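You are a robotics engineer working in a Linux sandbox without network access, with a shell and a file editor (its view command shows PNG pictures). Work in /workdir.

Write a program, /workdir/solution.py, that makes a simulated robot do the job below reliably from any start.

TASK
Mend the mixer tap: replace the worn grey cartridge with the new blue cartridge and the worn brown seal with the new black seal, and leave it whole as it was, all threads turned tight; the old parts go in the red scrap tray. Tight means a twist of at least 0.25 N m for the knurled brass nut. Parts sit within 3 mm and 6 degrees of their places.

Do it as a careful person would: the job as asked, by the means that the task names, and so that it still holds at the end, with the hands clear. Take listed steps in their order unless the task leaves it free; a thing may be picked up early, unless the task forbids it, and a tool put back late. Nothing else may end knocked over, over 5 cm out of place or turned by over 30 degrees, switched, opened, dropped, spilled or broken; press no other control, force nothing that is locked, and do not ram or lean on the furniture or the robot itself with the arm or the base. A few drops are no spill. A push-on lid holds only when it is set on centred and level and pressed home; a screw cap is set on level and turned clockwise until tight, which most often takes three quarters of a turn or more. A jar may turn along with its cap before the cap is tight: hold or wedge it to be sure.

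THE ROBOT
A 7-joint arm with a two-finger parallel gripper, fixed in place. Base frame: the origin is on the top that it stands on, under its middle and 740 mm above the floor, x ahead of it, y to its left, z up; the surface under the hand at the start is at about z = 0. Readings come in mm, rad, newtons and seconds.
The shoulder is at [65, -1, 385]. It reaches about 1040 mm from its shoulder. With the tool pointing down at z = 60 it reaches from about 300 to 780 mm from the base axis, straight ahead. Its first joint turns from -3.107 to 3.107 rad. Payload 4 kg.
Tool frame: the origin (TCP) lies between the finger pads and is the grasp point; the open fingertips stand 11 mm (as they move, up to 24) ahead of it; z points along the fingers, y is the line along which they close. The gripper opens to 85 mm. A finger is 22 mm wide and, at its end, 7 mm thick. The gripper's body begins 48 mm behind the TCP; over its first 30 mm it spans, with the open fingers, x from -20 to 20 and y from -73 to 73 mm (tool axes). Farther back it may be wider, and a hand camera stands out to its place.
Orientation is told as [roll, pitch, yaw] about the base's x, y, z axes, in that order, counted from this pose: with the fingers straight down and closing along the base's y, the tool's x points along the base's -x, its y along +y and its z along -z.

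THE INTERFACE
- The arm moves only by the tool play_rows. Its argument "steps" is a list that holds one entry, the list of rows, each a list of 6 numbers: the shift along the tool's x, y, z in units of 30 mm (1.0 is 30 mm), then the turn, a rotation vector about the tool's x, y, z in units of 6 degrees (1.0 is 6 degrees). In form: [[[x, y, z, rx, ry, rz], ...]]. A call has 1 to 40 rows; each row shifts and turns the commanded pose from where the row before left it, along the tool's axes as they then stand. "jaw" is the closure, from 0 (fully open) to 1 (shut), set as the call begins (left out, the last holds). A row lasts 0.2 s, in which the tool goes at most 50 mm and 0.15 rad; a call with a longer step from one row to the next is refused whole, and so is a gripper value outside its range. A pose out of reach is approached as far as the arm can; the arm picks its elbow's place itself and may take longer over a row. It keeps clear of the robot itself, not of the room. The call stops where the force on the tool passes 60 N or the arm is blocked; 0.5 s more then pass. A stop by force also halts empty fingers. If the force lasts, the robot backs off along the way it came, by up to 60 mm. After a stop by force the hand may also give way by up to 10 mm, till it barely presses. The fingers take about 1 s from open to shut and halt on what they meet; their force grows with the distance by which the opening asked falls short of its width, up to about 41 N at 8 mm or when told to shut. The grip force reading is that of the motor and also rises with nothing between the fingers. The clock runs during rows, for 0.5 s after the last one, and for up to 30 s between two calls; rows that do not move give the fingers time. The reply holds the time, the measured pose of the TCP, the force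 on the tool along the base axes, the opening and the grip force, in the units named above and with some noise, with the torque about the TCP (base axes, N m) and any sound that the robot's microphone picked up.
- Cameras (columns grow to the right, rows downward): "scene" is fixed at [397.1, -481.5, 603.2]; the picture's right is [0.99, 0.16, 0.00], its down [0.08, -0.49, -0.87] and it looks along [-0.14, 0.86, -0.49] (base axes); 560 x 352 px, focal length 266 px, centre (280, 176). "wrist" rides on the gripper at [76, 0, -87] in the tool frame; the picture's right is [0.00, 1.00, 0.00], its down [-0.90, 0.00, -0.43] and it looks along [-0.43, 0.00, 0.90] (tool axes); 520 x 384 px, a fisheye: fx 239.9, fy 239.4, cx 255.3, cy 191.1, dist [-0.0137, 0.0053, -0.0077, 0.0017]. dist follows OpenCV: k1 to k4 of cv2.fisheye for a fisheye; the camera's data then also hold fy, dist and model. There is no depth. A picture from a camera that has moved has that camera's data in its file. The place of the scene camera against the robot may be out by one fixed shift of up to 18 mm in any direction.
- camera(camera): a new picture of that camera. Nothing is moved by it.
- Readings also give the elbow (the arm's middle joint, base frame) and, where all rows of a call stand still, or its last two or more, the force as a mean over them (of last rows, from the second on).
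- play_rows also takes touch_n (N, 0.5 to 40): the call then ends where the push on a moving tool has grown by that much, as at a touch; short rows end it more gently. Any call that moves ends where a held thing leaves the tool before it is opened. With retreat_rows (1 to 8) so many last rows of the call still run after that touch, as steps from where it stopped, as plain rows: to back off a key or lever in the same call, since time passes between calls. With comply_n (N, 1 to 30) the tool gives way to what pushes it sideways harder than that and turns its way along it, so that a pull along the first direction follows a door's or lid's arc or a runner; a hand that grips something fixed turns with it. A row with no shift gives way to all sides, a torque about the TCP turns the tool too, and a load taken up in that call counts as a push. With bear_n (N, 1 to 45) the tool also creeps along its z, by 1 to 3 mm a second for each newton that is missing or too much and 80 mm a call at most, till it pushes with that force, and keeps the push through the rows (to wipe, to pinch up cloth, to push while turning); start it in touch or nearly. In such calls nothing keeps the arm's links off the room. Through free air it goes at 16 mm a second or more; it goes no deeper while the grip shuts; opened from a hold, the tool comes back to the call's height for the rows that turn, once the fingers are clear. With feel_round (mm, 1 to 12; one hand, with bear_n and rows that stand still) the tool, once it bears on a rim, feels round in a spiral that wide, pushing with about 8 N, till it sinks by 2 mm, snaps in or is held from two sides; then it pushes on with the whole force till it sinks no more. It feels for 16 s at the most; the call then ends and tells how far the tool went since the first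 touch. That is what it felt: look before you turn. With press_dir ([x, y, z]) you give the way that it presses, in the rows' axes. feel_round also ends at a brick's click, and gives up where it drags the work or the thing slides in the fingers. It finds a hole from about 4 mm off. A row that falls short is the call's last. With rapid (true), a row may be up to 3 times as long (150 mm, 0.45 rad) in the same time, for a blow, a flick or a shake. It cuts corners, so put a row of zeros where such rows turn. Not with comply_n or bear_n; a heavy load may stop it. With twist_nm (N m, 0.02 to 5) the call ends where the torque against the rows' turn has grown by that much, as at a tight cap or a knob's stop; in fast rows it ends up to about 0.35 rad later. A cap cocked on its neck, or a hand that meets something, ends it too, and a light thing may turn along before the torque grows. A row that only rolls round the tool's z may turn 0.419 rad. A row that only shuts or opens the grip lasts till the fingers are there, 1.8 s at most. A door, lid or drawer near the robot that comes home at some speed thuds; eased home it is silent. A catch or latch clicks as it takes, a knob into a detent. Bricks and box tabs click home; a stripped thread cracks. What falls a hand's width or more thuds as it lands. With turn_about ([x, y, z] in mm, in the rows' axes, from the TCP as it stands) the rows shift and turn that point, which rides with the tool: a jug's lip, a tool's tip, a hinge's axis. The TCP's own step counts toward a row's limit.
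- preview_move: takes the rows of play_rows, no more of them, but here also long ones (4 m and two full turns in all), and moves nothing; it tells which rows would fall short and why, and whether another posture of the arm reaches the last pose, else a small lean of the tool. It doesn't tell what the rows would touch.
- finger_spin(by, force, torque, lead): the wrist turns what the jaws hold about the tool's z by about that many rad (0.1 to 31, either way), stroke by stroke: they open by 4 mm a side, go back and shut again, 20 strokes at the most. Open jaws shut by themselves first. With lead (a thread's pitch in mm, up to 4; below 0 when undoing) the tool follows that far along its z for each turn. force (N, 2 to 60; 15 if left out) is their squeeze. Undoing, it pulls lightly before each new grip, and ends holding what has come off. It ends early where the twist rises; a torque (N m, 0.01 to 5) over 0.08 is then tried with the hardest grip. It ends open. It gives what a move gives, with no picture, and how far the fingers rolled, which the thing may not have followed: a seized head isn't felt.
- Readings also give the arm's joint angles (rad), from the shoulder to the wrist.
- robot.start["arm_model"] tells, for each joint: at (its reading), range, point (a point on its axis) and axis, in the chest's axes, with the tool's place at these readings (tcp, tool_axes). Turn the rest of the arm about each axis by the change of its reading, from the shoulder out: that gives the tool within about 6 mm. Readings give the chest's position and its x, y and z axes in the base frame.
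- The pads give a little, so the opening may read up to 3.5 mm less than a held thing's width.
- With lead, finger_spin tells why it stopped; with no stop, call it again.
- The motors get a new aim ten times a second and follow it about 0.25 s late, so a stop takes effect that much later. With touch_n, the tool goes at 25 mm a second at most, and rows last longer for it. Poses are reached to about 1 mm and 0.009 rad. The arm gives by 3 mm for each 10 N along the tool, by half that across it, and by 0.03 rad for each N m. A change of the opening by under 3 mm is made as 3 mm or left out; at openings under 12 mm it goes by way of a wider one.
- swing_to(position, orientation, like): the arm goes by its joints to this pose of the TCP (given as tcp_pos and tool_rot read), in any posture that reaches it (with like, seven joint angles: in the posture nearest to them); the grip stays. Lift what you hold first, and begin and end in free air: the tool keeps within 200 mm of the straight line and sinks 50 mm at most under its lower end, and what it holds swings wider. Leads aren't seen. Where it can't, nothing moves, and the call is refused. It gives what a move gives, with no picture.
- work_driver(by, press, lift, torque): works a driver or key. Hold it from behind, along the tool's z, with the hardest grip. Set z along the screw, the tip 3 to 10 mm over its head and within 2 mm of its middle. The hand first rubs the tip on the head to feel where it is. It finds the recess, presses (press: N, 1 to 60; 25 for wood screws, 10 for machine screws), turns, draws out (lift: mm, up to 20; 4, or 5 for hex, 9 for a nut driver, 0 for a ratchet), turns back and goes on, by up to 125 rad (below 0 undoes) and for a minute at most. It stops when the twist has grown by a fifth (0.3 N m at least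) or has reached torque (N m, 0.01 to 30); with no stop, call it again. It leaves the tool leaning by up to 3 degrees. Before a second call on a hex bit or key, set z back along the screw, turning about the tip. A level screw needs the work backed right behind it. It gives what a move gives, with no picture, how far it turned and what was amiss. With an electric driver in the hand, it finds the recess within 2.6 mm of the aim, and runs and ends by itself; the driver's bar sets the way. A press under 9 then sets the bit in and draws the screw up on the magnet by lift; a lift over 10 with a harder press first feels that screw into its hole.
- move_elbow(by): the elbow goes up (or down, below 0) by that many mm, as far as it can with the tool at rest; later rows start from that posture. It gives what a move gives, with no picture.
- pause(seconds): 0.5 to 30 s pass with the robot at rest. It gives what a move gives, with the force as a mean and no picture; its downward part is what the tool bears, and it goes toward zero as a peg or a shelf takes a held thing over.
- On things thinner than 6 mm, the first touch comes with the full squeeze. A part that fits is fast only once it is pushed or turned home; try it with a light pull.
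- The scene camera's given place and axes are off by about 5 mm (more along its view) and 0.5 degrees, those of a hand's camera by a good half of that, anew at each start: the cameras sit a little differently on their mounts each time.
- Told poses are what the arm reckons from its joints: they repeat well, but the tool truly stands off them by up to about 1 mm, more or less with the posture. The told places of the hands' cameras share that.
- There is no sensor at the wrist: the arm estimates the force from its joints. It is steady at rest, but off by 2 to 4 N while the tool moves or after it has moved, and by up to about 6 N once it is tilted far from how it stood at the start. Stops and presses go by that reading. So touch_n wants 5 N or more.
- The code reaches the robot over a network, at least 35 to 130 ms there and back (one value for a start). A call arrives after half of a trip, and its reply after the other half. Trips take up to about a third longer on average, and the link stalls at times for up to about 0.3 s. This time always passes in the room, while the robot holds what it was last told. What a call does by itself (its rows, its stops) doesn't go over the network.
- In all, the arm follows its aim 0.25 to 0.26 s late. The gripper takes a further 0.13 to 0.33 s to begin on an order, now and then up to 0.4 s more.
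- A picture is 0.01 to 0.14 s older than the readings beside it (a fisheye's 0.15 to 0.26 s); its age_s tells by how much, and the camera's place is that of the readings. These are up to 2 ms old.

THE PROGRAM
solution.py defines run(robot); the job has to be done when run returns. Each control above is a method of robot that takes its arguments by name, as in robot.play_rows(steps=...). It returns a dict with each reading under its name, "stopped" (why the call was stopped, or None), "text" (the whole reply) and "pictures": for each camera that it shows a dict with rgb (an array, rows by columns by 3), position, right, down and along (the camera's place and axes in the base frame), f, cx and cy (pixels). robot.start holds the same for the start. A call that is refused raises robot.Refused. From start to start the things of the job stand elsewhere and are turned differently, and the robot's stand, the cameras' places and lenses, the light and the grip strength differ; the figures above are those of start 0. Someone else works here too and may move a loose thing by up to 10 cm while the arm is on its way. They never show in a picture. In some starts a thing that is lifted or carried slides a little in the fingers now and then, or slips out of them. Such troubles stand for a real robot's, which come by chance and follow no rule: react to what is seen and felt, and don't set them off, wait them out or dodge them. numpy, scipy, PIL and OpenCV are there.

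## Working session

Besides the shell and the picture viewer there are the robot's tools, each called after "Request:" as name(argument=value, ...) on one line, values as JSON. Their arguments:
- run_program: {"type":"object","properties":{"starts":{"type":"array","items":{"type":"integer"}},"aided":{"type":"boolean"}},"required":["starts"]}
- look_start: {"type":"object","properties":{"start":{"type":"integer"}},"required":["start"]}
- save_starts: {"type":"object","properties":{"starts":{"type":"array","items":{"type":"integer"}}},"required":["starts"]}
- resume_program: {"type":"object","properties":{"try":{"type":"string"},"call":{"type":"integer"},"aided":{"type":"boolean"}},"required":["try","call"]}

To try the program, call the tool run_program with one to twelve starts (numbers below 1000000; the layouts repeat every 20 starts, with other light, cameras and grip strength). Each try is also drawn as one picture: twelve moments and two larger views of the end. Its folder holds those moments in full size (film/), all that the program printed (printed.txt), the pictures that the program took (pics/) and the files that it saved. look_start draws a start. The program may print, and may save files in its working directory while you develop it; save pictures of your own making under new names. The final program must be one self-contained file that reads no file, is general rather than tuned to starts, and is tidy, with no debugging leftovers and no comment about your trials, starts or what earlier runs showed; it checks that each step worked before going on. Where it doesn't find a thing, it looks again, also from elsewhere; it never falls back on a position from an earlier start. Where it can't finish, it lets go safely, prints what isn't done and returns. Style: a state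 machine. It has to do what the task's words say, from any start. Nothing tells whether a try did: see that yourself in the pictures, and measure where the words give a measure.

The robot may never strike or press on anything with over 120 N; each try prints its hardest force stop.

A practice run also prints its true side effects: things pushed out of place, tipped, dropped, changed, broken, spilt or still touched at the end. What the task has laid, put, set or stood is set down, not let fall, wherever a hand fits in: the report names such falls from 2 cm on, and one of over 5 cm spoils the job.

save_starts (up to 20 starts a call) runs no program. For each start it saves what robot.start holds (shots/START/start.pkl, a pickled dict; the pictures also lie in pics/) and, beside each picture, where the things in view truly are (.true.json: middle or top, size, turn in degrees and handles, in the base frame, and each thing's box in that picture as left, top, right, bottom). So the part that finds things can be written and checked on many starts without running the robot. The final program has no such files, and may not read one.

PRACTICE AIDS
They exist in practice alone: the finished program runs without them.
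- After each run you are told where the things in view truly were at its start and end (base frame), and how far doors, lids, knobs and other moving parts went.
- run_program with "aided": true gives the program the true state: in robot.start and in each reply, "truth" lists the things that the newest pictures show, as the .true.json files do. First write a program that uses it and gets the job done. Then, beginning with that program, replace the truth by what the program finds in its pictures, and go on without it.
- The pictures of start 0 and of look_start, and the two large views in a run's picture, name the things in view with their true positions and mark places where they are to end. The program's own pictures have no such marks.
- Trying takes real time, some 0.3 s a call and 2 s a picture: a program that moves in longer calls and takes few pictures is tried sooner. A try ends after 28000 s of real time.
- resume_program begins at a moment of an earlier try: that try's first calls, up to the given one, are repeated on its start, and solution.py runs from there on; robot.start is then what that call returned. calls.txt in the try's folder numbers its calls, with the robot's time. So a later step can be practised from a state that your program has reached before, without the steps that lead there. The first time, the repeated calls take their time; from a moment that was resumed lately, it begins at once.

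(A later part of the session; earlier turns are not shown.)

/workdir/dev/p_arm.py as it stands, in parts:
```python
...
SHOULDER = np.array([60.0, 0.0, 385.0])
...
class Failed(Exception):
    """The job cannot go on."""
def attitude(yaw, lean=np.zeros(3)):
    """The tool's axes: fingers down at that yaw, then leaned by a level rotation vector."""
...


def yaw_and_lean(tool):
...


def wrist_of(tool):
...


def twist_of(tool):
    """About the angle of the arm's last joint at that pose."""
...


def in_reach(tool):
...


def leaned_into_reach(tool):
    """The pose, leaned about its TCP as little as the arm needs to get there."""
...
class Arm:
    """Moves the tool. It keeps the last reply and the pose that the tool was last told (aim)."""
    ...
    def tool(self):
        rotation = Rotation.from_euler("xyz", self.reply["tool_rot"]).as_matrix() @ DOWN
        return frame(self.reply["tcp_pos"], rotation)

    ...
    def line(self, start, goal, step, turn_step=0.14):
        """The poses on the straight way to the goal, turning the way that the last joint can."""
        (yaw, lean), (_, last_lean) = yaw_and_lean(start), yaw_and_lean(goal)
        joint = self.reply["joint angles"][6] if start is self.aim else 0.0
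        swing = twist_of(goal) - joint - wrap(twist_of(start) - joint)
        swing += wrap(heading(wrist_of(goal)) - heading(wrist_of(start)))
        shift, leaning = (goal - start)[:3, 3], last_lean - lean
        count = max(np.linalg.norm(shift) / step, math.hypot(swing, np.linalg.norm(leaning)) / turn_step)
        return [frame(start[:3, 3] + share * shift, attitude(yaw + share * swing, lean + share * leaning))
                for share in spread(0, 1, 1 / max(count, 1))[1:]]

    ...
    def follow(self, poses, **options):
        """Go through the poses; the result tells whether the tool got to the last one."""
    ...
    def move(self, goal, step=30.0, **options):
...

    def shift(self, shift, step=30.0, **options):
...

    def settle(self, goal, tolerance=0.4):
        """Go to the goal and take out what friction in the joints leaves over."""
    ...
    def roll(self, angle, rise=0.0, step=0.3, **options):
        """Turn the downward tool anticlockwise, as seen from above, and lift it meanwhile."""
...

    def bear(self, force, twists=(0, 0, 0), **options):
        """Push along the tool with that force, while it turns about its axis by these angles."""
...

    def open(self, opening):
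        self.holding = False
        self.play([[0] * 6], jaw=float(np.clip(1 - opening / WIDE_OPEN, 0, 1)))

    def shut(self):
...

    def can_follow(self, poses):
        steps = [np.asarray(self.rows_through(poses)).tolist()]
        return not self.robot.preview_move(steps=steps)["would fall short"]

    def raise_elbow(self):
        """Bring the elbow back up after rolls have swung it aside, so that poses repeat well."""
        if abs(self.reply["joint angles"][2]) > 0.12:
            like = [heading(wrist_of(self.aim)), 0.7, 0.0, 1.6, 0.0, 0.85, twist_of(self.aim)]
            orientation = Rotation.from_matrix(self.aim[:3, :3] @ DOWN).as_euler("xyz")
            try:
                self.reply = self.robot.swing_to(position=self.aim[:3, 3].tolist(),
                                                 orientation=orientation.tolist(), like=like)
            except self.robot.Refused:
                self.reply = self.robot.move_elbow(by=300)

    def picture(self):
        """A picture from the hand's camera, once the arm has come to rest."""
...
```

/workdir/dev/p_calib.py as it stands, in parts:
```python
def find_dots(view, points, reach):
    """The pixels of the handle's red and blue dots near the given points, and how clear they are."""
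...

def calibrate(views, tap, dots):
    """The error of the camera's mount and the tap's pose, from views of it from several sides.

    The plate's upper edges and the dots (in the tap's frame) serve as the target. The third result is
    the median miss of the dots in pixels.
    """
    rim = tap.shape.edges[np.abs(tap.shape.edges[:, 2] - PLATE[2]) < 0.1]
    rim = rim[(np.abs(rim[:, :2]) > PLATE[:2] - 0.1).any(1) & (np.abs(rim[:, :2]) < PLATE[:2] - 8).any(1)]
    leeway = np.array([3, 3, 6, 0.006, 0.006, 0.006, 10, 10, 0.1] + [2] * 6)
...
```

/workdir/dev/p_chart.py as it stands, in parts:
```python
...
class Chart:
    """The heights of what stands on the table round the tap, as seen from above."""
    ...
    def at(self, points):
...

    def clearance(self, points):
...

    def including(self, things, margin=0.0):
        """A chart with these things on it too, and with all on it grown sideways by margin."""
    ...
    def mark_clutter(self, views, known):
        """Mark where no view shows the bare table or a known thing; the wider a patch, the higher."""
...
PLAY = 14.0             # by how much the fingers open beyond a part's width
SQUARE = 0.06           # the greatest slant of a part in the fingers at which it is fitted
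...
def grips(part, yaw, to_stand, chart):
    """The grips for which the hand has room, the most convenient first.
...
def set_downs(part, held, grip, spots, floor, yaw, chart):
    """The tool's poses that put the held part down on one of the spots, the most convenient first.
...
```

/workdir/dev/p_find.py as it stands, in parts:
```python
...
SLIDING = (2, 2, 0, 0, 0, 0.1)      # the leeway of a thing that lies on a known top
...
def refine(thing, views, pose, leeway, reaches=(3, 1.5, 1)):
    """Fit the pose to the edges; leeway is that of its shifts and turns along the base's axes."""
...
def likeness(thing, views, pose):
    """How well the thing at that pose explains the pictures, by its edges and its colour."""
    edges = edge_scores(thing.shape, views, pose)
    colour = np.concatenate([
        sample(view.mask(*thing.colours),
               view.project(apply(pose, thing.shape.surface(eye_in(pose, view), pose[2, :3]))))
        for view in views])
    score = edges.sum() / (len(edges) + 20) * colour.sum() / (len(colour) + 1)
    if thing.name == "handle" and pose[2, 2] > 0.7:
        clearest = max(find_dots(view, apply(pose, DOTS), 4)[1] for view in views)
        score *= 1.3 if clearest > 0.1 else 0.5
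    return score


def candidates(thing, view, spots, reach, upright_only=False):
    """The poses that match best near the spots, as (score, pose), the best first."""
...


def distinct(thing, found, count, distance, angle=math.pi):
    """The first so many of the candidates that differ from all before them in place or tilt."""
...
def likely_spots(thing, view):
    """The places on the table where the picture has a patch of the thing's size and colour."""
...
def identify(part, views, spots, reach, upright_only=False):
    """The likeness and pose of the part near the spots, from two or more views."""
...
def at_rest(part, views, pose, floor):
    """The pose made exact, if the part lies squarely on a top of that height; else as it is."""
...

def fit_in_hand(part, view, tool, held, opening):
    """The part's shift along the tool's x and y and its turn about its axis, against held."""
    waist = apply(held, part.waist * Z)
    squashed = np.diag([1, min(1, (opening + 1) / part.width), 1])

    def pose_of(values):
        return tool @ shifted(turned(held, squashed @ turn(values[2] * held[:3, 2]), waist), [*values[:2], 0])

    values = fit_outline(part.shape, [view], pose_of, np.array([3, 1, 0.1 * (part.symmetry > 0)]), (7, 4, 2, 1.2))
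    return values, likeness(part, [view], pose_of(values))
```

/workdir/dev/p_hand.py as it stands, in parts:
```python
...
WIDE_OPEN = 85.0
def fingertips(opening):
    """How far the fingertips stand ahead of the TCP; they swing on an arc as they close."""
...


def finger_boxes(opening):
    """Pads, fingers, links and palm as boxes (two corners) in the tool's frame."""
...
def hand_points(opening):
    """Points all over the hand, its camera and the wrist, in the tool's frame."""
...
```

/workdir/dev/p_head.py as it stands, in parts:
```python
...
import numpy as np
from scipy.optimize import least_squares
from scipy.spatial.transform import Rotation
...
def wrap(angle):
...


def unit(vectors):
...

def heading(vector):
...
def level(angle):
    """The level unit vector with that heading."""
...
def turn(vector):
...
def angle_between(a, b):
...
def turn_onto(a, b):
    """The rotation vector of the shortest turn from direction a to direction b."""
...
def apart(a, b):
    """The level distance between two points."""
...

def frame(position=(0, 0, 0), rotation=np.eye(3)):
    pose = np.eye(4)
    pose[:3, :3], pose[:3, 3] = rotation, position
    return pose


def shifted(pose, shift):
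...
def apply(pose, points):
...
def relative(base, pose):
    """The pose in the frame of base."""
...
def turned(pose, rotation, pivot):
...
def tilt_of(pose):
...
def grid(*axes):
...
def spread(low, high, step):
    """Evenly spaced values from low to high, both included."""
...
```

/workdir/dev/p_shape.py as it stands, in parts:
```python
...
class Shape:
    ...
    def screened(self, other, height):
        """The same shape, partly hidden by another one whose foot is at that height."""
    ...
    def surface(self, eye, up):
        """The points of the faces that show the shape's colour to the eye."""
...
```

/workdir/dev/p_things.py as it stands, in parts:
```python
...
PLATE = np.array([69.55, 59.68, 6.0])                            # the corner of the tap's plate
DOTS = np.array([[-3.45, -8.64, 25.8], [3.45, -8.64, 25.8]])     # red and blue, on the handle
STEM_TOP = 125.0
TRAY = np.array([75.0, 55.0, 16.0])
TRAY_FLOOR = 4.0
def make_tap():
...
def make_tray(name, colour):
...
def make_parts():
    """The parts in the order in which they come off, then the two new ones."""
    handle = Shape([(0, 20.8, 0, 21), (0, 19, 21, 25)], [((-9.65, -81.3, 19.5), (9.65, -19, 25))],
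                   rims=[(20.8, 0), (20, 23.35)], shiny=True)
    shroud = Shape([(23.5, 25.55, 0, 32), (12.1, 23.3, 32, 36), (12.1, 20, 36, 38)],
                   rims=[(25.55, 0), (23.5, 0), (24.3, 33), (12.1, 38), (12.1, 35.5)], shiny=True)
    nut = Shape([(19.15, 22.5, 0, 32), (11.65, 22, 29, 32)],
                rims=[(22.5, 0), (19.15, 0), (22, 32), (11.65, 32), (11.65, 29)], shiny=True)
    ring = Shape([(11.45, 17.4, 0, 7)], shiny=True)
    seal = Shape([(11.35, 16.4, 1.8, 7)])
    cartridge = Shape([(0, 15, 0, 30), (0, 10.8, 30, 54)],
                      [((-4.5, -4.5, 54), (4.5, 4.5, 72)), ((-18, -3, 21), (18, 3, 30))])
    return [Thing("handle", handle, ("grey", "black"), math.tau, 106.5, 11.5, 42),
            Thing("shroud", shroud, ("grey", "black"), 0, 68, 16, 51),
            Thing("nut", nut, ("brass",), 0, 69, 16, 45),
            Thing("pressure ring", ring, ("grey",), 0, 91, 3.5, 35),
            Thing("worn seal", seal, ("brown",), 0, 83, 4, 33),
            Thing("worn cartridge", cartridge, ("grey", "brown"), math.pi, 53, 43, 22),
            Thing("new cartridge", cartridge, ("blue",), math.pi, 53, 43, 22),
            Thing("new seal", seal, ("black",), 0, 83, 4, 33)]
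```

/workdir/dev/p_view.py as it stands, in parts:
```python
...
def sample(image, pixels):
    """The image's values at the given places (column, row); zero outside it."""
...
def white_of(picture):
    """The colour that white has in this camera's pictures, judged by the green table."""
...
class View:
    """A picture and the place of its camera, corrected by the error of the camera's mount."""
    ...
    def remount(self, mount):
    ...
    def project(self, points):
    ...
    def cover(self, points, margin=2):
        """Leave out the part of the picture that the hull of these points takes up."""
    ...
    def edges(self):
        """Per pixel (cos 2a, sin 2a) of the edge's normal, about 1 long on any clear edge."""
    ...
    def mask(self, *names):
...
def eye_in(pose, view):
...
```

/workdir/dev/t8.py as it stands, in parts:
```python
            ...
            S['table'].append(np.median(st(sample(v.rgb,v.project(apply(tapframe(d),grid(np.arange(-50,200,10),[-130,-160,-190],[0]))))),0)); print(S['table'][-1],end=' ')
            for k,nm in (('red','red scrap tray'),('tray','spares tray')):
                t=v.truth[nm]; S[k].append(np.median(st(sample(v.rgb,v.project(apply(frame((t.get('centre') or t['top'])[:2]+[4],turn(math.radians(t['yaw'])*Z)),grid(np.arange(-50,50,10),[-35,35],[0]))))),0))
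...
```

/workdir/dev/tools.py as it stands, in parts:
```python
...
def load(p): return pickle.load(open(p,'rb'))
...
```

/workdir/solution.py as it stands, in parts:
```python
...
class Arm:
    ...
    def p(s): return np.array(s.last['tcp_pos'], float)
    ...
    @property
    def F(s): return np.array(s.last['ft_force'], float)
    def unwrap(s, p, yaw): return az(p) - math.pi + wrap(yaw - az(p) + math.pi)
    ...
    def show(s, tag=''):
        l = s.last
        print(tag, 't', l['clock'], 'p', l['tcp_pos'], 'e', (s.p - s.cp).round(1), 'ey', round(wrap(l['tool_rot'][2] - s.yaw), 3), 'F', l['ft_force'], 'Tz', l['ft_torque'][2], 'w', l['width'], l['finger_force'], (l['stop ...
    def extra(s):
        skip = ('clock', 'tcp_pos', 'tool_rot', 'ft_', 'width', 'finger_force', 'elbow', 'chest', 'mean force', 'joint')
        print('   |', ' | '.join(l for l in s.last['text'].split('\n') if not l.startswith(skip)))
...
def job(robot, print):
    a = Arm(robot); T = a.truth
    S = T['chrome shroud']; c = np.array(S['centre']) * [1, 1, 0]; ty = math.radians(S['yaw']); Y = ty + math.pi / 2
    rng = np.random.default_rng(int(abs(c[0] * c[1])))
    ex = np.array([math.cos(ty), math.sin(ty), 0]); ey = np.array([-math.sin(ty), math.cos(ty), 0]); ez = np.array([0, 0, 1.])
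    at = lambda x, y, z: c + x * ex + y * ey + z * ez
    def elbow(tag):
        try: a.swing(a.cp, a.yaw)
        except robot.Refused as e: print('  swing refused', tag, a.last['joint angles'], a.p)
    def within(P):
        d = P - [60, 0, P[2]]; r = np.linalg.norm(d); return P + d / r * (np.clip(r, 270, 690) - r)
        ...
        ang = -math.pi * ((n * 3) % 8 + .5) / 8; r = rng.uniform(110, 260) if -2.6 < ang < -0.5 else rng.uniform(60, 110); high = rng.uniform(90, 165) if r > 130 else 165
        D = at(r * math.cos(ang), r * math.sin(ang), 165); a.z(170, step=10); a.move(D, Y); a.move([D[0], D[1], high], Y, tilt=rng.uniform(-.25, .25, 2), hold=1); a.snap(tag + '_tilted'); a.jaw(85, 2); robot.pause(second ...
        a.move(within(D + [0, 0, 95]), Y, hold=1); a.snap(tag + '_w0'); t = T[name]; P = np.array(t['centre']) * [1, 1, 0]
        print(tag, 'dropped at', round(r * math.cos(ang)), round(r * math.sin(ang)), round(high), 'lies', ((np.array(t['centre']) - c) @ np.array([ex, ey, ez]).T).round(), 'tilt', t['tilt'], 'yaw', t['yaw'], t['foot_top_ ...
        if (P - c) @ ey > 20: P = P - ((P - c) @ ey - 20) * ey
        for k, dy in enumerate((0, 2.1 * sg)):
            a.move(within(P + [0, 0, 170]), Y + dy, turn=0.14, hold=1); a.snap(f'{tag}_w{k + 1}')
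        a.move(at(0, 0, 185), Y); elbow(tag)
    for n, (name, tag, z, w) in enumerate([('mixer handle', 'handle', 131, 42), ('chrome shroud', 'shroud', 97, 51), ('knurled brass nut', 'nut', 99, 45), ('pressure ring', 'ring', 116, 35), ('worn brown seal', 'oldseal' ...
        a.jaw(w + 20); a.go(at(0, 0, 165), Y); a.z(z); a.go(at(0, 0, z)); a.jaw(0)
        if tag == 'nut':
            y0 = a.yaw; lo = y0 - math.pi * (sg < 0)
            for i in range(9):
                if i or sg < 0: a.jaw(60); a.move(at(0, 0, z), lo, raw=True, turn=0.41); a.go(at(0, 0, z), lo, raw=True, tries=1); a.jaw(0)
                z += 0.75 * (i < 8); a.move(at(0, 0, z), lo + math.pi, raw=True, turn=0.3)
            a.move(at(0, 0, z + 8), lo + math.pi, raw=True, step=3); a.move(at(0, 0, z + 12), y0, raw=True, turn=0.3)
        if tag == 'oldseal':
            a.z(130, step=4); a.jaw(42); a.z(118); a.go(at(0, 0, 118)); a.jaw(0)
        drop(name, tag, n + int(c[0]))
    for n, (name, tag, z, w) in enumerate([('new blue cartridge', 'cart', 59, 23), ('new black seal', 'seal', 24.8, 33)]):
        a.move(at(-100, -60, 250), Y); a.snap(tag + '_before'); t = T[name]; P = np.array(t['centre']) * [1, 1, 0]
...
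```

```bash
cd /workdir/dev; python - <<'EOF'
s=open('p_find.py').read()
old=s[s.index("    colour = np.concatenate(["):s.index('    if thing.name == "handle"')]
s=s.replace(old,'''    coloured, seen = 0.0, 3.0
    for view in views:
        pixels = view.project(apply(pose, thing.shape.surface(eye_in(pose, view), pose[2, :3])))
        coloured += sample(view.mask(*thing.colours), pixels).sum()
        seen += sample(view.open, pixels).sum()
    score = edges.sum() / (len(edges) + 20) * coloured / seen
''')
open('p_find.py','w').write(s)
s=open('p_arm.py').read()
s=s.replace('''    def open(self, opening):''','''    def ease_off(self):
        """Draw back till the tool barely presses."""
        for _ in range(3):
            push = -self.tool[:3, 2] @ self.reply["ft_force"]
            if push > 3:
                self.shift(-0.27 * (push - 1) * self.aim[:3, 2], 3)

    def open(self, opening):''')
open('p_arm.py','w').write(s)
EOF
cat > p_repair.py <<'EOF'


# ---------------------------------------------------------------- the workplace

SURE, LIKELY = 0.27, 0.12       # likenesses at which a search ends at once, and at all
HIGH = 340.0                    # a height at which the hand clears everything


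class Bench:
    """What is known of the workplace, and the moves and looks that rest on it."""

    def __init__(self, arm):
        self.arm = arm
        self.mount, self.white = np.zeros(6), white_of(arm.reply["pictures"]["wrist"])
        self.tap, self.parts = make_tap(), make_parts()
        self.scrap_tray, self.spares_tray = make_tray("scrap tray", "red"), make_tray("spares tray", "grey")
        self.clutter = None
        self.yaw = 0.0              # the hand's yaw for work on the tap: the camera over the spout
        self.load = np.zeros((0, 3))    # the points of what the hand holds, in the tool's frame

    def known(self, things, but=None):
        return [thing for thing in things if thing.pose is not None and thing is not but]

    def chart(self, but=None, margin=0.0):
        things = [self.tap, self.scrap_tray, self.spares_tray, *self.parts]
        return self.clutter.including(self.known(things, but), margin)

    def floors(self, points):
        """The heights of the level tops (table, plate, tray) under these points."""
        heights = np.zeros(len(points))
        for thing, half, height in ((self.tap, PLATE, PLATE[2]), (self.scrap_tray, TRAY, TRAY_FLOOR),
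                                    (self.spares_tray, TRAY, TRAY_FLOOR)):
            if thing.pose is not None:
                heights[(np.abs(apply(np.linalg.inv(thing.pose), points)) < half)[:, :2].all(1)] = height
        return heights

    def on_tap(self, part):
        return part.pose is not None and part.pose[2, 3] > 45 and apart(part.pose[:3, 3], self.tap.pose[:3, 3]) < 25

    def in_scrap_tray(self, part):
        points = apply(relative(self.scrap_tray.pose, part.pose), part.shape.hull)
        return (np.abs(points[:, :2]) < TRAY[:2]).all() and points[:, 2].min() < TRAY_FLOOR + 5

    def seat_of(self, part):
        return shifted(self.tap.pose, part.seat * Z)

    def over_tap(self, height, swing=0.0):
        return frame(self.tap.pose[:3, 3] + height * Z, attitude(self.yaw + swing))

    def as_in_tap(self, part):
        """The part with only those of its edges that the tap leaves to be seen."""
        shape, cartridge = part.shape.screened(self.tap.shape, -part.seat), self.parts[-2]
        if part.shape is not cartridge.shape:
            shape = shape.screened(cartridge.shape, cartridge.seat - part.seat)
        return replace(part, shape=shape)

    # ------------------------------------------------------------ moving

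    def way_to(self, goal):
        """The poses to the goal over all that is in the way; a held part is kept low."""
        arm = self.arm
        margin, step = (10, 18) if arm.holding else (20, 35)
        poses = [arm.aim, *arm.line(arm.aim, goal, step)]
        if self.clutter is None:
            return [leaned_into_reach(pose) for pose in poses[1:]]
        points = np.vstack([hand_points(round(arm.opening)), self.load[:len(self.load) * arm.holding]])
        chart = self.chart(margin=margin)
        needed = np.array([pose[2, 3] + margin - chart.clearance(apply(pose, points)) for pose in poses])
        heights = np.maximum(maximum_filter1d(needed, 3), [pose[2, 3] for pose in poses])
        if arm.holding:
            heights[1:-1] = np.maximum(maximum_filter1d(needed, 3), min(arm.aim[2, 3], goal[2, 3]))[1:-1]
        heights = np.minimum(np.maximum.accumulate(heights), np.maximum.accumulate(heights[::-1])[::-1])
        corners = [leaned_into_reach(shifted(pose, (z - pose[2, 3]) * Z)) for pose, z in zip(poses, heights)]
        return [pose for start, end in zip([arm.aim, *corners], [*corners, goal])
                if not np.allclose(start, end, atol=0.02) for pose in arm.line(start, end, 1.3 * step, 0.148)]

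    def travel(self, goal):
        for _ in range(2):
            if self.arm.follow(self.way_to(goal)) or np.linalg.norm((self.arm.tool - goal)[:3, 3]) < 10:
                return
            self.arm.shift(40 * Z)
        raise Failed("the hand does not get to where it is needed")

    def lookout(self, spot, height, backs=(0,)):
        """Free poses over the spot, all at one yaw, each so far back that the camera comes nearer."""
        chart, best = self.chart(margin=12), (math.inf, None)
        for swing in np.arange(-4, 4) * math.pi / 4:
            cost, poses = 30 * abs(swing), []
            for back in backs:
                rotation = attitude(self.yaw + swing)
                pose = leaned_into_reach(frame([*spot[:2], height] - back * rotation[:, 0], rotation))
                lift = max(0.0, 12 - chart.clearance(apply(pose, hand_points(WIDE_OPEN))))
                poses.append(leaned_into_reach(shifted(pose, lift * Z)))
                cost += lift + 300 * angle_between(poses[-1][:3, 2], -Z) + 1000 * (not in_reach(poses[-1]))
            best = min(best, (cost, poses), key=lambda item: item[0])
        return best[1]

    # ------------------------------------------------------------ looking

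    def look(self, tool=None, hide=()):
        """A view from that pose, without the fingers and the given clouds of points."""
        if tool is not None:
            self.travel(tool)
        view = View(self.arm.picture(), self.mount, self.white)
        for low, high in finger_boxes(self.arm.opening):
            view.cover(apply(self.arm.tool, grid(*(spread(a, b, 8) for a, b in zip(low, high)))), 1)
        for points in hide:
            view.cover(points)
        return view

    def others(self, part):
        """The clouds of points of all that stands in the way when the part is sought on the table."""
        hull = self.tap.shape.hull[self.tap.shape.hull[:, 2] > PLATE[2] + 1]
        return ([apply(self.tap.pose, hull[hull[:, 1] < -26]), apply(self.tap.pose, hull[hull[:, 1] >= -26])]
                + [apply(other.pose, other.shape.hull) for other in self.known(self.parts, part)])

    def follow_tray(self, tray, view):
        """Find the tray again where it was or near there; the result tells how far it has moved."""
        pose = refine(tray, [view], tray.pose, SLIDING)
        score = likeness(tray, [view], pose)
        if score < 0.25:
            spots = tray.pose[:3, 3] + grid([-70, 0, 70], [-70, 0, 70], [0])
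            other = refine(tray, [view], candidates(tray, view, spots, 40, True)[0][1], SLIDING)
            if likeness(tray, [view], other) > max(1.4 * score, LIKELY):
                pose = other
            elif score < LIKELY:
                return 0.0
        moved, tray.pose = apart(pose[:3, 3], tray.pose[:3, 3]), pose
        return moved

    def examine(self, part, spot):
        """The likeness and pose of the part near a spot on the table, and the two views of it."""
        height = min(2 * part.radius, 70) + 50
        views = [self.look(tool, self.others(part)) for tool in self.lookout(spot, height, (105, -10))]
        for tray in self.known([self.scrap_tray, self.spares_tray]):
            if apart(tray.place, spot) < 130:
                self.follow_tray(tray, views[0])
        spot = np.array([*spot[:2], self.floors([spot])[0]])
        score, pose = identify(part, views, [spot], 25)
        if pose is not None:
            pose = at_rest(part, views, pose, self.floors([apply(pose, part.middle)])[0])
        return score, pose, views

    def examine_tap(self, part):
        """The same for a part that may be caught on the tap, at any height."""
        views = [self.look(tool) for tool in self.lookout(self.tap.pose[:3, 3], 190, (90, -10))]
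        spots = [self.tap.pose[:3, 3] + z * Z for z in spread(part.seat, STEM_TOP, 12)]
        score, pose = identify(self.as_in_tap(part), views, spots, 8, True)
        return score * self.on_tap(replace(part, pose=pose)), pose, views

    def sightings(self, part, last_seen):
        """The spots on the table at which the part seems to lie, in wide views from several places."""
        places = [(0, -150), (250, -100), (-250, -100), (120, 30), (-120, 30), (450, -100), (-450, -100)]
        places = sorted((apply(self.tap.pose, [x, y, 0]) for x, y in places), key=lambda p: apart(p, last_seen))
        tried = []
        for place in [last_seen, *places]:
            out = (place - SHOULDER) * [1, 1, 0]
            place = SHOULDER + unit(out) * np.clip(np.linalg.norm(out), 300, 680)
            view = self.look(self.lookout(place, 240)[0], self.others(part))
            spots = likely_spots(part, view)
            spots = spots[self.clutter.at(spots) < 40][:12]
            if "grey" in part.colours:
                for thing in self.known([self.tap, self.spares_tray]):
                    spots = np.vstack([spots, apply(thing.pose, grid([-54, -18, 18, 54], [-38, 0, 38], [0]))])
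            spots[:, 2] = self.floors(spots)
            spots = [spot for spot in spots if apart(spot, view.eye) < 400]
            for score, pose in distinct(part, candidates(part, view, spots, 22), 2, 30):
                spot = apply(pose, part.middle)
                if score > 0.05 and all(apart(spot, other) > 15 for other in tried):
                    tried.append(spot)
                    yield spot

    def search(self, part, last_seen):
        """Find the part, first where it was; the result is the views that show it."""
        def findings():
            if apart(last_seen, self.tap.pose[:3, 3]) < 45:
                yield self.examine_tap(part)
            elif was_known:
                yield self.examine(part, last_seen)
            for spot in self.sightings(part, last_seen):
                yield self.examine(part, spot)

        was_known, best = part.pose is not None, (0.0, None, [])
        for finding in findings():
            best = max(best, finding, key=lambda item: item[0])
            if best[0] > SURE:
                break
        if best[0] < LIKELY:
            raise Failed(f"the {part.name} is not to be found")
        part.pose = best[1]
        return best[2]


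# ---------------------------------------------------------------- the job

ASIDE, SCRAP, FITTED = "set aside", "in the scrap tray", "fitted"
THREAD = 6.0            # the nut's travel on its thread
PITCH = 1.5
TIGHT = 0.33            # N m
PUSH = 30.0             # N, to press a part home
TRIES = 9               # grips for one step


class Repair:
    """The state machine. Each state is a method that does its work and returns the next state."""

    def __init__(self, robot):
        self.arm = Arm(robot)
        self.bench = Bench(self.arm)
        handle, shroud, nut, ring, old_seal, old_cartridge, new_cartridge, new_seal = self.bench.parts
        self.nut, self.old_seal, self.cartridges = nut, old_seal, (old_cartridge, new_cartridge)
        scrapping = [(old_seal, SCRAP), (old_cartridge, SCRAP)]
        self.steps = ([(part, ASIDE) for part in (handle, shroud, nut, ring)] + scrapping
                      + [(part, FITTED) for part in (new_cartridge, new_seal, ring, nut, shroud, handle)]
                      + scrapping)
        self.placed = set()         # the parts that were set down, or pressed home, where they belong
        self.seen_seats = {}        # the heights at which the seats' parts showed before the repair
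        self.tries = self.misses = self.slides = 0
        self.last_seen, self.views, self.seated = None, [], False
        self.grip = self.held = self.as_gripped = None

    @property
    def part(self):
        return self.steps[0][0]

    @property
    def goal(self):
        return self.steps[0][1]

    def run(self):
        state = self.find_tap
        while state:
            try:
                state = state()
            except Slipped:
                state = self.recover
            except (Failed, self.arm.robot.Refused) as reason:
                print(f"Stopped: {reason}.")
                state = self.report if state in (self.let_go, self.withdraw) else self.let_go

    # ------------------------------------------------------------ getting ready

    def find_tap(self):
        """Look round for the red tray, and for the tap near it."""
        arm, bench = self.arm, self.bench
        tap, tray = bench.tap, bench.scrap_tray
        arm.shift(max(0.0, HIGH - arm.aim[2, 3]) * Z)
        bearing, twist = heading(wrist_of(arm.aim)), np.clip(arm.reply["joint angles"][6], -2.4, 2.4)

        def over(point, yaw=None):
            yaw = heading(point - SHOULDER) - math.pi + twist if yaw is None else yaw
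            return leaned_into_reach(frame([*point[:2], HIGH], attitude(yaw)))

        swings = np.clip(bearing + np.array([0, -0.7, -1.4, -2.1, -1.0, 0.0, 0.7, 1.4, 2.1]), -2, 2)
        for place in [arm.aim[:3, 3], *(SHOULDER + 500 * level(swing) for swing in swings)]:
            view = bench.look(over(place))
            for _, pose in candidates(tray, view, likely_spots(tray, view)[:3], 40, True)[:1]:
                view = bench.look(over(pose[:3, 3]))
                score, tray.pose = candidates(tray, view, [pose[:3, 3]], 70, True)[0]
                if score < LIKELY:
                    continue
                spots = tray.pose[:3, 3] + grid(spread(-300, 300, 60), spread(-300, 300, 60), [0])
                patches = view.project(spots[:, None] + grid([-20, 0, 20], [-20, 0, 20], [0]))
                spots = [spot for spot, grey in zip(spots, sample(view.mask("grey"), patches).mean(1))
                         if grey > 0.3 and apart(spot, tray.place) < 300]
                for _, pose in distinct(tap, candidates(tap, view, spots, 35, True), 3, 60):
                    bench.yaw = heading(pose[:3, 0]) + math.pi / 2
                    bench.yaw += math.pi * (abs(twist_of(over(pose[:3, 3], bench.yaw))) > 2.6)
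                    self.views = [bench.look(over(apply(pose, -60 * Y), bench.yaw))]
                    score, pose = candidates(tap, self.views[0], [apply(pose, tap.middle * [1, 1, 0])], 35, True)[0]
                    tap.pose = refine(tap, self.views, pose, SLIDING)
                    if score > 0.15 and find_dots(self.views[0], apply(bench.seat_of(self.part), DOTS), 10)[1] > 0.04:
                        return self.measure_tap
        raise Failed("the tap is not to be found")

    def stroke_ends(self):
        """The swings from the working yaw between which the wrist can make half a turn."""
        twist = twist_of(self.bench.over_tap(100))
        low = np.clip(twist - math.pi * (twist > 0), -2.6, 2.6 - math.pi) - twist
        return low, low + math.pi

    def measure_tap(self):
        """Look at the tap from several sides, to learn its place and that of the camera."""
        arm, bench = self.arm, self.bench
        near, far = sorted(self.stroke_ends(), key=abs)
        views = []
        for height, share in ((260, 0), (260, 0.5), (260, 1), (165, 1), (165, 0.5), (165, 0)):
            bench.travel(bench.over_tap(height, near + share * (far - near)))
            arm.raise_elbow()
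            views.append(bench.look())
        bench.mount, bench.tap.pose, miss = calibrate(views, bench.tap, DOTS + self.part.seat * Z)
        if miss > 0.5:
            self.misses += 1
            if self.misses > 2:
                raise Failed("the views of the tap do not agree")
            return self.find_tap
        bench.yaw += wrap(2 * (heading(bench.tap.pose[:3, 0]) + math.pi / 2 - bench.yaw)) / 2
        self.views[0].remount(bench.mount)
        self.views += views
        return self.survey

    def survey(self):
        """Note the spares, the trays and the free parts of the table."""
        bench = self.bench
        *fitted, cartridge, seal = bench.parts
        for part in fitted:
            part.pose = bench.seat_of(part)
        bench.follow_tray(bench.scrap_tray, self.views[1])

        def spot_best(thing, spots_in, reach):
            poses = [refine(thing, self.views[:4], pose, SLIDING) for view in self.views[:4]
                     for _, pose in distinct(thing, candidates(thing, view, spots_in(view), reach, True), 2, 30)]
            score, pose = max([(likeness(thing, self.views[:4], pose), pose) for pose in poses] + [(0, None)],
                              key=lambda item: item[0])
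            thing.pose = pose if score > 0.06 else None

        spot_best(cartridge, lambda view: likely_spots(cartridge, view)[:8] + TRAY_FLOOR * Z, 30)
        if cartridge.pose is not None:
            spot_best(bench.spares_tray, lambda view: [cartridge.place * [1, 1, 0]], 55)
        spot_best(seal, lambda view: likely_spots(seal, view)[:12] + TRAY_FLOOR * Z, 15)
        bench.clutter = Chart(bench.tap.place)
        bench.clutter.mark_clutter(self.views, bench.known(
            [bench.tap, bench.scrap_tray, bench.spares_tray, *bench.parts]))
        return self.begin_step

    # ------------------------------------------------------------ one step

    def begin_step(self):
        if not self.steps:
            return self.withdraw
        self.tries = self.misses = self.slides = 0
        self.last_seen = self.bench.tap.place
        return self.locate

    def is_seated(self):
        """Look whether the part sits in its place in the tap."""
        part, bench = self.part, self.bench
        bench.travel(bench.over_tap(170))
        self.arm.raise_elbow()
        self.arm.settle(bench.over_tap(170))
        self.views, shown = [bench.look()], bench.as_in_tap(part)
        pose = refine(shown, self.views, bench.seat_of(part), (0.3, 0.3, 4, 0, 0, 0.1), (6, 3, 1.5, 1))
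        if likeness(shown, self.views, pose) < LIKELY or abs(pose[2, 3] - part.seat) > 4.5:
            return False
        if abs(pose[2, 3] - self.seen_seats.setdefault(part.seat, pose[2, 3])) > 2:
            return False
        part.pose = bench.seat_of(part)
        return True

    def locate(self):
        """Find the part, and judge from where it is whether the step is done."""
        part, bench = self.part, self.bench
        self.arm.open(WIDE_OPEN)
        if part.pose is not None:
            self.last_seen = part.place if not bench.on_tap(part) else part.pose[:3, 3]
        self.seated = apart(self.last_seen, bench.tap.pose[:3, 3]) < 45 and self.is_seated()
        if not self.seated:
            self.views = bench.search(part, self.last_seen)
        if self.goal == ASIDE:
            done = not bench.on_tap(part)
        else:
            done = part in self.placed and (self.seated if self.goal == FITTED else bench.in_scrap_tray(part))
        if done:
            print(f"The {part.name} is {self.goal}.")
            self.steps.pop(0)
            return self.begin_step
        self.tries += 1
        if self.tries > TRIES:
            raise Failed(f"the {part.name} does not get {self.goal}")
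        return self.take

    def plan_set_down(self, held, grip, position):
        """The tool's poses at which the held part can be let go on the table or in the scrap tray."""
        part, bench = self.part, self.bench
        if self.goal == SCRAP:
            spots, floor = apply(bench.scrap_tray.pose, grid(spread(-40, 40, 10), spread(-24, 24, 12), [0])), TRAY_FLOOR
            margins = (12, 5, 0)
        else:
            spots, floor = apply(bench.tap.pose, grid(spread(-320, 320, 20), spread(-300, 0, 20), [0])), 0.0
            spots = [spot for spot in spots if 330 < apart(spot, SHOULDER) < 660]
            margins = (24, 10)
        spots = [(apart(spot, position), spot) for spot in spots]
        yaw = yaw_and_lean(grip.tool)[0]
        for margin in margins:
            yield from set_downs(part, held, grip, spots, floor, yaw, bench.chart(part, margin))

    def choose_grip(self):
        part, bench = self.part, self.bench
        yaw = bench.yaw
        if part.symmetry and tilt_of(part.pose) < 0.5:
            yaw += wrap((heading(part.pose[:3, 0]) - heading(bench.tap.pose[:3, 0])) * math.tau / part.symmetry
                        ) * part.symmetry / math.tau
        yaw += self.misses * math.pi / 3 * (not self.seated)
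        for grip in islice(grips(part, yaw, self.goal == FITTED, bench.chart(part)), 12):
            if self.seated or next(self.plan_set_down(relative(grip.tool, part.pose), grip, part.place), None) is not None:
                return grip
        raise Failed(f"there is no room to grip the {part.name}")

    def depth_of(self, held):
        """How far the hand has to draw back till its fingertips are clear of the part."""
        return fingertips(0) - apply(held, self.part.shape.hull)[:, 2].min() + 12

    def take(self):
        """Grip the part, after a last look from close by."""
        part, arm, bench = self.part, self.arm, self.bench
        grip = self.choose_grip()
        held = relative(grip.tool, part.pose)
        back = -max(self.depth_of(held), 40) * grip.tool[:3, 2]
        arm.open(grip.width + PLAY)
        bench.travel(shifted(grip.tool, back))
        arm.raise_elbow()
        arm.settle(shifted(grip.tool, back))
        if not bench.on_tap(part):
            view = bench.look(hide=bench.others(part))
            if likeness(part, [view], refine(part, [view], part.pose, SLIDING)) < LIKELY:
                self.misses += 1
                return self.locate
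            pose = refine(part, [*self.views, view, view], part.pose, SLIDING)
            grip.tool = shifted(grip.tool, apply(pose, part.waist * Z) - apply(part.pose, part.waist * Z))
            part.pose = pose
        arm.move(grip.tool, 5, touch_n=12)
        if np.linalg.norm((arm.tool - grip.tool)[:3, 3]) < 3:
            arm.settle(grip.tool)
            held = relative(arm.tool, part.pose)
            arm.shut()
            soft = part.flat and part.width < 34
            if (10 if soft else grip.width - 4) < arm.opening < grip.width + 2.5:
                self.grip, self.held = grip, shifted(held, -apply(held, part.waist * Z) * Y * (grip.width == part.width))
                bench.load, arm.holding = apply(self.held, part.shape.hull), True
                self.placed.discard(part)
                return self.unscrew if part is self.nut and bench.on_tap(part) else self.lift
            arm.open(grip.width + PLAY)
        arm.move(shifted(grip.tool, back))
        self.misses += 1
        return self.locate

    def regrip(self, tool):
        """Open, swing round to that pose and grip the nut again."""
        self.arm.open(self.part.width + PLAY)
        self.arm.roll(twist_of(tool) - twist_of(self.arm.aim), step=0.41)
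        self.arm.settle(tool, 0.6)
        self.arm.shut()
        self.arm.holding = True

    def unscrew(self):
        """Undo the nut by half turns, till it follows a light pull."""
        arm, bench = self.arm, self.bench
        low, _ = self.stroke_ends()
        height, lowest = arm.aim[2, 3], self.part.seat + self.held[2, 3]
        needed = round(2 * (lowest + THREAD - height) / PITCH) + 1 if height < lowest + THREAD - 2 else 0
        for stroke in range(needed + 6):
            if stroke >= needed:
                if arm.shift(9 * Z, 3, touch_n=14):
                    arm.roll(twist_of(bench.over_tap(height)) - twist_of(arm.aim), 3)
                    return self.lift
                arm.move(shifted(arm.aim, (height - arm.aim[2, 3]) * Z))
            self.regrip(bench.over_tap(height, low))
            rise = np.clip(lowest + THREAD - height, 0, PITCH / 2)
            arm.roll(math.pi, rise)
            height += rise
        raise Failed("the nut does not come off")

    def lift(self):
        """Draw the part off the tap, or off the table, and choose where it goes."""
        part, arm, bench = self.part, self.arm, self.bench
        square = (self.held[:3, :3] @ self.grip.up)[2] < -math.cos(SQUARE) and abs(self.grip.up[2]) > 0.9
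        to_tap = self.goal == FITTED and square
        if to_tap:
            if self.grip.up[2] < 0:
                self.held = turned(self.held, turn(math.pi * Y), apply(self.held, part.middle))
            self.as_gripped = fit_in_hand(part, bench.look(), arm.tool, self.held, arm.opening)
        on_tap, part.pose = bench.on_tap(part), None
        if on_tap:
            drawn = arm.shift(22 * Z, 4)
            if drawn and part.flat and self.seated and part.width < 34:
                drawn = self.grip_deeper()
            if not (drawn and arm.move(shifted(arm.aim, max(0, self.entry() - (arm.aim @ self.held)[2, 3]) * Z), 8)):
                return self.release
        return self.fit if to_tap else self.set_down

    def grip_deeper(self):
        """A seal that is off its seat goes oval and would spring from the fingertips."""
        arm = self.arm
        arm.open(self.part.width + 9)
        arm.settle(shifted(arm.aim, -12 * Z))
        arm.shut()
        arm.holding = True
        self.held = shifted(self.held, -9 * Z)
        return True

    def entry(self):
        """The height at which the part's foot is clear of the tap."""
        return 7 + (self.bench.tap.shape.height if self.part in self.cartridges else STEM_TOP)

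    def set_down(self):
        """Put the part on a free spot of the table, or in the scrap tray, till it touches."""
        arm, bench = self.arm, self.bench
        for _ in range(3):
            plans = islice(self.plan_set_down(self.held, self.grip, arm.aim[:3, 3]), 40)
            tool = next((tool for tool in plans if angle_between(tool[:3, 2], -Z) < 0.3
                         or arm.can_follow(arm.line(arm.aim, tool, 200, 0.3))), None)
            if tool is None:
                raise Failed(f"there is no room to set the {self.part.name} down")
            bench.travel(shifted(tool, (30 if self.goal == SCRAP else 12) * Z))
            if self.goal != SCRAP or bench.follow_tray(
                    bench.scrap_tray, bench.look(hide=[apply(arm.tool, bench.load)])) < 4:
                break
        arm.move(shifted(tool, -12 * Z), 2, touch_n=7)
        arm.ease_off()
        if self.goal == SCRAP:
            self.placed.add(self.part)
        return self.release

    def release(self):
        arm = self.arm
        self.part.pose = arm.tool @ self.held
        arm.open(self.grip.width + PLAY)
        arm.shift(-self.depth_of(self.held) * arm.aim[:3, 2], 12)
        return self.locate

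    def recover(self):
        """The part has slipped out: let it come to rest and look for it from there."""
        arm = self.arm
        print(f"The {self.part.name} has slipped out of the fingers.")
        self.part.pose, self.last_seen = None, arm.tool[:3, 3] * [1, 1, 0]
        self.placed.discard(self.part)
        arm.open(self.grip.width + PLAY)
        arm.shift(50 * Z)
        arm.reply = arm.robot.pause(seconds=2)
        return self.locate

    # ------------------------------------------------------------ putting together

    def tool_for(self, height):
        """The tool's pose that holds the part over its seat, with its foot at that height."""
        part, bench = self.part, self.bench
        seat = shifted(bench.tap.pose, height * Z)
        held = turned(self.held, turn(turn_onto(self.held[:3, 2], -Z)), apply(self.held, part.waist * Z))
        off = wrap(bench.yaw - yaw_and_lean(seat @ np.linalg.inv(held))[0])
        swings = np.arange(-2, 3) * part.symmetry if part.symmetry else [off]
        tools = [seat @ frame(rotation=turn(swing * Z)) @ np.linalg.inv(held) for swing in swings]
        tool = min(tools, key=lambda tool: abs(wrap(yaw_and_lean(tool)[0] - bench.yaw)) + 9 * (not in_reach(tool)))
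        return frame(tool[:3, 3], attitude(yaw_and_lean(tool)[0]))

    def fit(self):
        """Bring the part over the tap, see that it has not slid, and press it home."""
        part, arm, bench = self.part, self.arm, self.bench
        bench.travel(self.tool_for(self.entry()))
        arm.settle(self.tool_for(self.entry()))
        (before, clear), (now, score) = self.as_gripped, fit_in_hand(
            part, bench.look(), arm.tool, self.held, arm.opening)
        if (abs(now[0] - before[0]) > 1.8 or score < 0.35 * clear) and self.slides < 2:
            self.slides += 1
            return self.set_down
        if part in self.cartridges:
            self.held = self.held @ frame(rotation=turn((now[2] + before[2]) / 2 * Z))
        arm.settle(self.tool_for(self.entry()), 0.3)
        home = self.tool_for(part.seat + THREAD * (part is self.nut))
        for width in (2, 3, 4):
            arm.move(shifted(arm.aim, (home[2, 3] - 3 - arm.aim[2, 3]) * Z), 3, touch_n=10)
            if arm.tool[2, 3] < home[2, 3] + 1.5:
                break
            arm.bear(PUSH / 2, feel_round=width)
            if part.symmetry and arm.tool[2, 3] > home[2, 3] + 1.5:
                arm.bear(12, np.repeat([0.03, -0.03, 0.03], [4, 8, 4]))
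        if part is self.nut:
            arm.ease_off()
            return self.tighten if arm.tool[2, 3] < home[2, 3] + 4 else self.release
        if not part.flat:
            arm.bear(PUSH, [0] * 8)
        arm.ease_off()
        self.placed.add(part)
        return self.press if part.flat else self.release

    def press(self):
        """Press a ring home with the fingertips, on both sides of the cartridge's neck."""
        part, arm, bench = self.part, self.arm, self.bench
        part.pose, opening = bench.seat_of(part), 25
        arm.open(part.width + PLAY)
        arm.move(bench.over_tap(STEM_TOP + 20))
        arm.open(opening)
        arm.settle(arm.aim)
        arm.move(bench.over_tap(part.seat + part.shape.height + fingertips(opening) - 6), 3, touch_n=10)
        arm.bear(PUSH, [0] * 8)
        arm.ease_off()
        arm.move(bench.over_tap(STEM_TOP + 35), 12)
        return self.locate

    def tighten(self):
        """Screw the nut down by half turns, till its twist has twice shown that it is tight."""
        arm, bench = self.arm, self.bench
        _, high = self.stroke_ends()
        lowest = self.part.seat + self.held[2, 3]
        height, turned_by, proofs = lowest + THREAD, 0.0, 0
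        for _ in range(16):
            self.regrip(bench.over_tap(height, high))
            near_end = turned_by > (THREAD / PITCH - 0.3) * math.tau
            angle, start = 0.6 if proofs else math.pi, twist_of(arm.tool)
            sink = min(PITCH * angle / math.tau, height - lowest)
            arm.roll(-angle, -sink - 0.5, 0.08 if near_end or proofs else 0.3, twist_nm=0.4)
            height, turned_by = height - sink, turned_by + start - twist_of(arm.tool)
            proofs = proofs + 1 if arm.stopped or abs(arm.reply["ft_torque"][2]) > TIGHT else 0
            if proofs == 2:
                self.placed.add(self.part)
                break
        return self.release

    # ------------------------------------------------------------ the end

    def let_go(self):
        """Lower what is still held till it touches, and open the fingers."""
        arm = self.arm
        if arm.holding:
            arm.holding = False
            arm.shift(-arm.aim[2, 3] * Z, 5, touch_n=8)
            arm.ease_off()
            arm.open(self.grip.width + PLAY)
            arm.shift(-self.depth_of(self.held) * arm.aim[:3, 2], 12)
        return self.withdraw

    def withdraw(self):
        self.arm.move(leaned_into_reach(shifted(self.arm.aim, max(0.0, 280 - self.arm.aim[2, 3]) * Z)))
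        return self.report

    def report(self):
        left = dict.fromkeys(f"{part.name} {goal}" for part, goal in self.steps
                             if goal != SCRAP or part not in self.placed or part is self.part)
        print("Not done: " + "; ".join(left) + "." if left else "The tap is mended.")


def run(robot):
    Repair(robot).run()
EOF
sed -i 's/^from scipy.optimize import least_squares/from scipy.ndimage import maximum_filter1d\nfrom scipy.optimize import least_squares/' p_head.py
cat > wrap.py <<'EOF'


# ======== development wrapper
import builtins, traceback, pickle, time, sys
_log = open('log.txt', 'w')
def print(*a): builtins.print(*a, file=_log, flush=True)
np.set_printoptions(precision=1, suppress=True, linewidth=200)
G = dict(n=0, pic=0, truth={})
class Proxy:
    def __init__(s, r): s.r = r; s.start = r.start; s.Refused = r.Refused
    def __getattr__(s, name):
        def call(**kw):
            G['n'] += 1
            rep = getattr(s.r, name)(**kw)
            for t in rep.get('truth') or []: G['truth'][t['name']] = t
            if name == 'camera':
                R = G['job']; a = R.arm; d = dict(rep['pictures']['wrist']); d.update(tcp=a.reply['tcp_pos'], rot=a.reply['tool_rot'], width=a.opening, truth=rep.get('truth'), mount=R.bench.mount, white=R.bench.white, tap=R.bench.tap.pose)
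                pickle.dump(d, open(f'p{G["n"]}.pkl', 'wb')); G['pic'] = G['n']
            elif name == 'preview_move': print('      preview', repr(rep.get('would fall short'))[:150])
            else:
                extra = [l for l in rep['text'].split('\n') if not l.startswith(('clock', 'tcp_pos', 'tool_rot', 'ft_', 'width', 'finger_force', 'elbow', 'chest', 'mean force', 'joint'))]
                opts = {k: (round(v, 2) if isinstance(v, float) else v) for k, v in kw.items() if k not in ('steps', 'like', 'position', 'orientation')}
                T = G['job'].bench.tap.pose; p = np.array(rep['tcp_pos']); p = p if T is None else apply(np.linalg.inv(T), p)
                print(f'    .{G["n"]} {name[:5]}', len(kw['steps'][0]) if 'steps' in kw else '', opts or '', 't', rep['clock'], p, 'F', rep['ft_force'], 'Tz', rep['ft_torque'][2], 'w', rep['width'], 'q', np.array(rep['joint angles'])[[2, 5, 6]], ' | '.join(x[:130] for x in extra))
            return rep
        return call
def short(x):
    T = G['job'].bench.tap.pose
    if isinstance(x, np.ndarray) and x.shape == (4, 4):
        y = x if T is None else relative(T, x)
        return f'<{y[:3, 3]} tilt {math.degrees(tilt_of(y)):.0f} yaw {math.degrees(heading(y[:3, 0])):.0f}>'
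    if isinstance(x, (tuple, list)): return '(' + ' '.join(short(y) for y in x if not isinstance(y, (View, list))) + ')'
    if isinstance(x, (float, np.floating)): return f'{x:.2f}'
    if isinstance(x, Thing): return x.name
    if isinstance(x, Grip): return f'Grip{short(x.tool)} w{x.width} up{x.up}'
    if isinstance(x, np.ndarray): return str(x.round(2).tolist())
    return '' if isinstance(x, (View, Bench, Repair)) else str(x)
def spy(owner, name, args=slice(0, 0)):
    f = owner[name] if isinstance(owner, dict) else getattr(owner, name)
    def g(*a, **k):
        t0 = time.process_time(); r = f(*a, **k); print(f'  {name}{short(a[args])} -> {short(r)} p{G["pic"]} {time.process_time() - t0:.1f}s'); return r
    owner.__setitem__(name, g) if isinstance(owner, dict) else setattr(owner, name, g)
for n in ('examine', 'examine_tap', 'follow_tray'): spy(Bench, n, slice(1, 2))
for n in ('is_seated', 'choose_grip'): spy(Repair, n)
for n in ('fit_in_hand', 'calibrate'): spy(globals(), n)
_lk = likeness
def likeness(thing, views, pose):
    r = _lk(thing, views, pose); who = sys._getframe(1).f_code.co_name
    if who in ('is_seated', 'take', 'follow_tray'): print(f'   L[{who}] {thing.name} {r:.2f} {short(pose)}')
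    return r
TN = {'handle': 'mixer handle', 'shroud': 'chrome shroud', 'nut': 'knurled brass nut', 'worn seal': 'worn brown seal', 'worn cartridge': 'worn grey cartridge', 'new cartridge': 'new blue cartridge', 'new seal': 'new black seal'}
def state_spy(name):
    f = getattr(Repair, name)
    def g(s):
        print(f'{name.upper()} [{s.part.name if s.steps else ""}] call {G["n"]} t {s.arm.reply["clock"]}')
        if name == 'begin_step': pickle.dump({k: v for k, v in dict(mount=s.bench.mount, white=s.bench.white, yaw=s.bench.yaw, poses=[t.pose for t in (s.bench.tap, s.bench.scrap_tray, s.bench.spares_tray, *s.bench.parts)], left=len(s.steps), seats=s.seen_seats, call=G['n'], placed=[p.name for p in s.placed]).items()}, open(f'state{len(s.steps)}.pkl', 'wb'))
        if 'HOOK' in globals():
            r = HOOK(s, name)
            if r: return r
        r = f(s)
        if name == 'survey':
            print('  survey', *[f'{t.name} {short(t.pose)}' for t in (s.bench.scrap_tray, s.bench.spares_tray, *s.bench.parts[-2:])]); np.save('clutter.npy', s.bench.clutter.heights.astype(np.uint16))
        if name == 'locate' and s.steps and s.part.pose is not None and r == s.take and (t := G['truth'].get(TN.get(s.part.name, s.part.name))):
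            print('  truth - mine', np.array(t['centre']) - s.part.place, 'tilt', t['tilt'], 'yaw', t['yaw'], round(math.degrees(heading(s.part.pose[:3, 0]))))
        return r
    setattr(Repair, name, g)
for n in STATES: state_spy(n)
def run(robot):
    G['job'] = Repair(Proxy(robot))
    try: G['job'].run()
    except Exception: print(traceback.format_exc()); builtins.print('crash')
    builtins.print('left', len(G['job'].steps))
EOF
cat > build.sh <<'EOF'
#!/bin/bash
cd /workdir/dev
cat p_head.py p_shape.py p_things.py p_hand.py p_view.py p_calib.py p_find.py p_arm.py p_chart.py p_repair.py > final.py
if [ "$1" = final ]; then cp final.py ../solution.py; else
{ cat final.py; echo "STATES = 'find_tap measure_tap survey begin_step locate take unscrew lift set_down release recover fit press tighten let_go withdraw report'.split()"; cat wrap.py "$@"; } > ../solution.py; fi
python -m py_compile ../solution.py && wc -l ../solution.py
EOF
chmod +x build.sh; ./build.sh
```

```text
1659 ../solution.py
```

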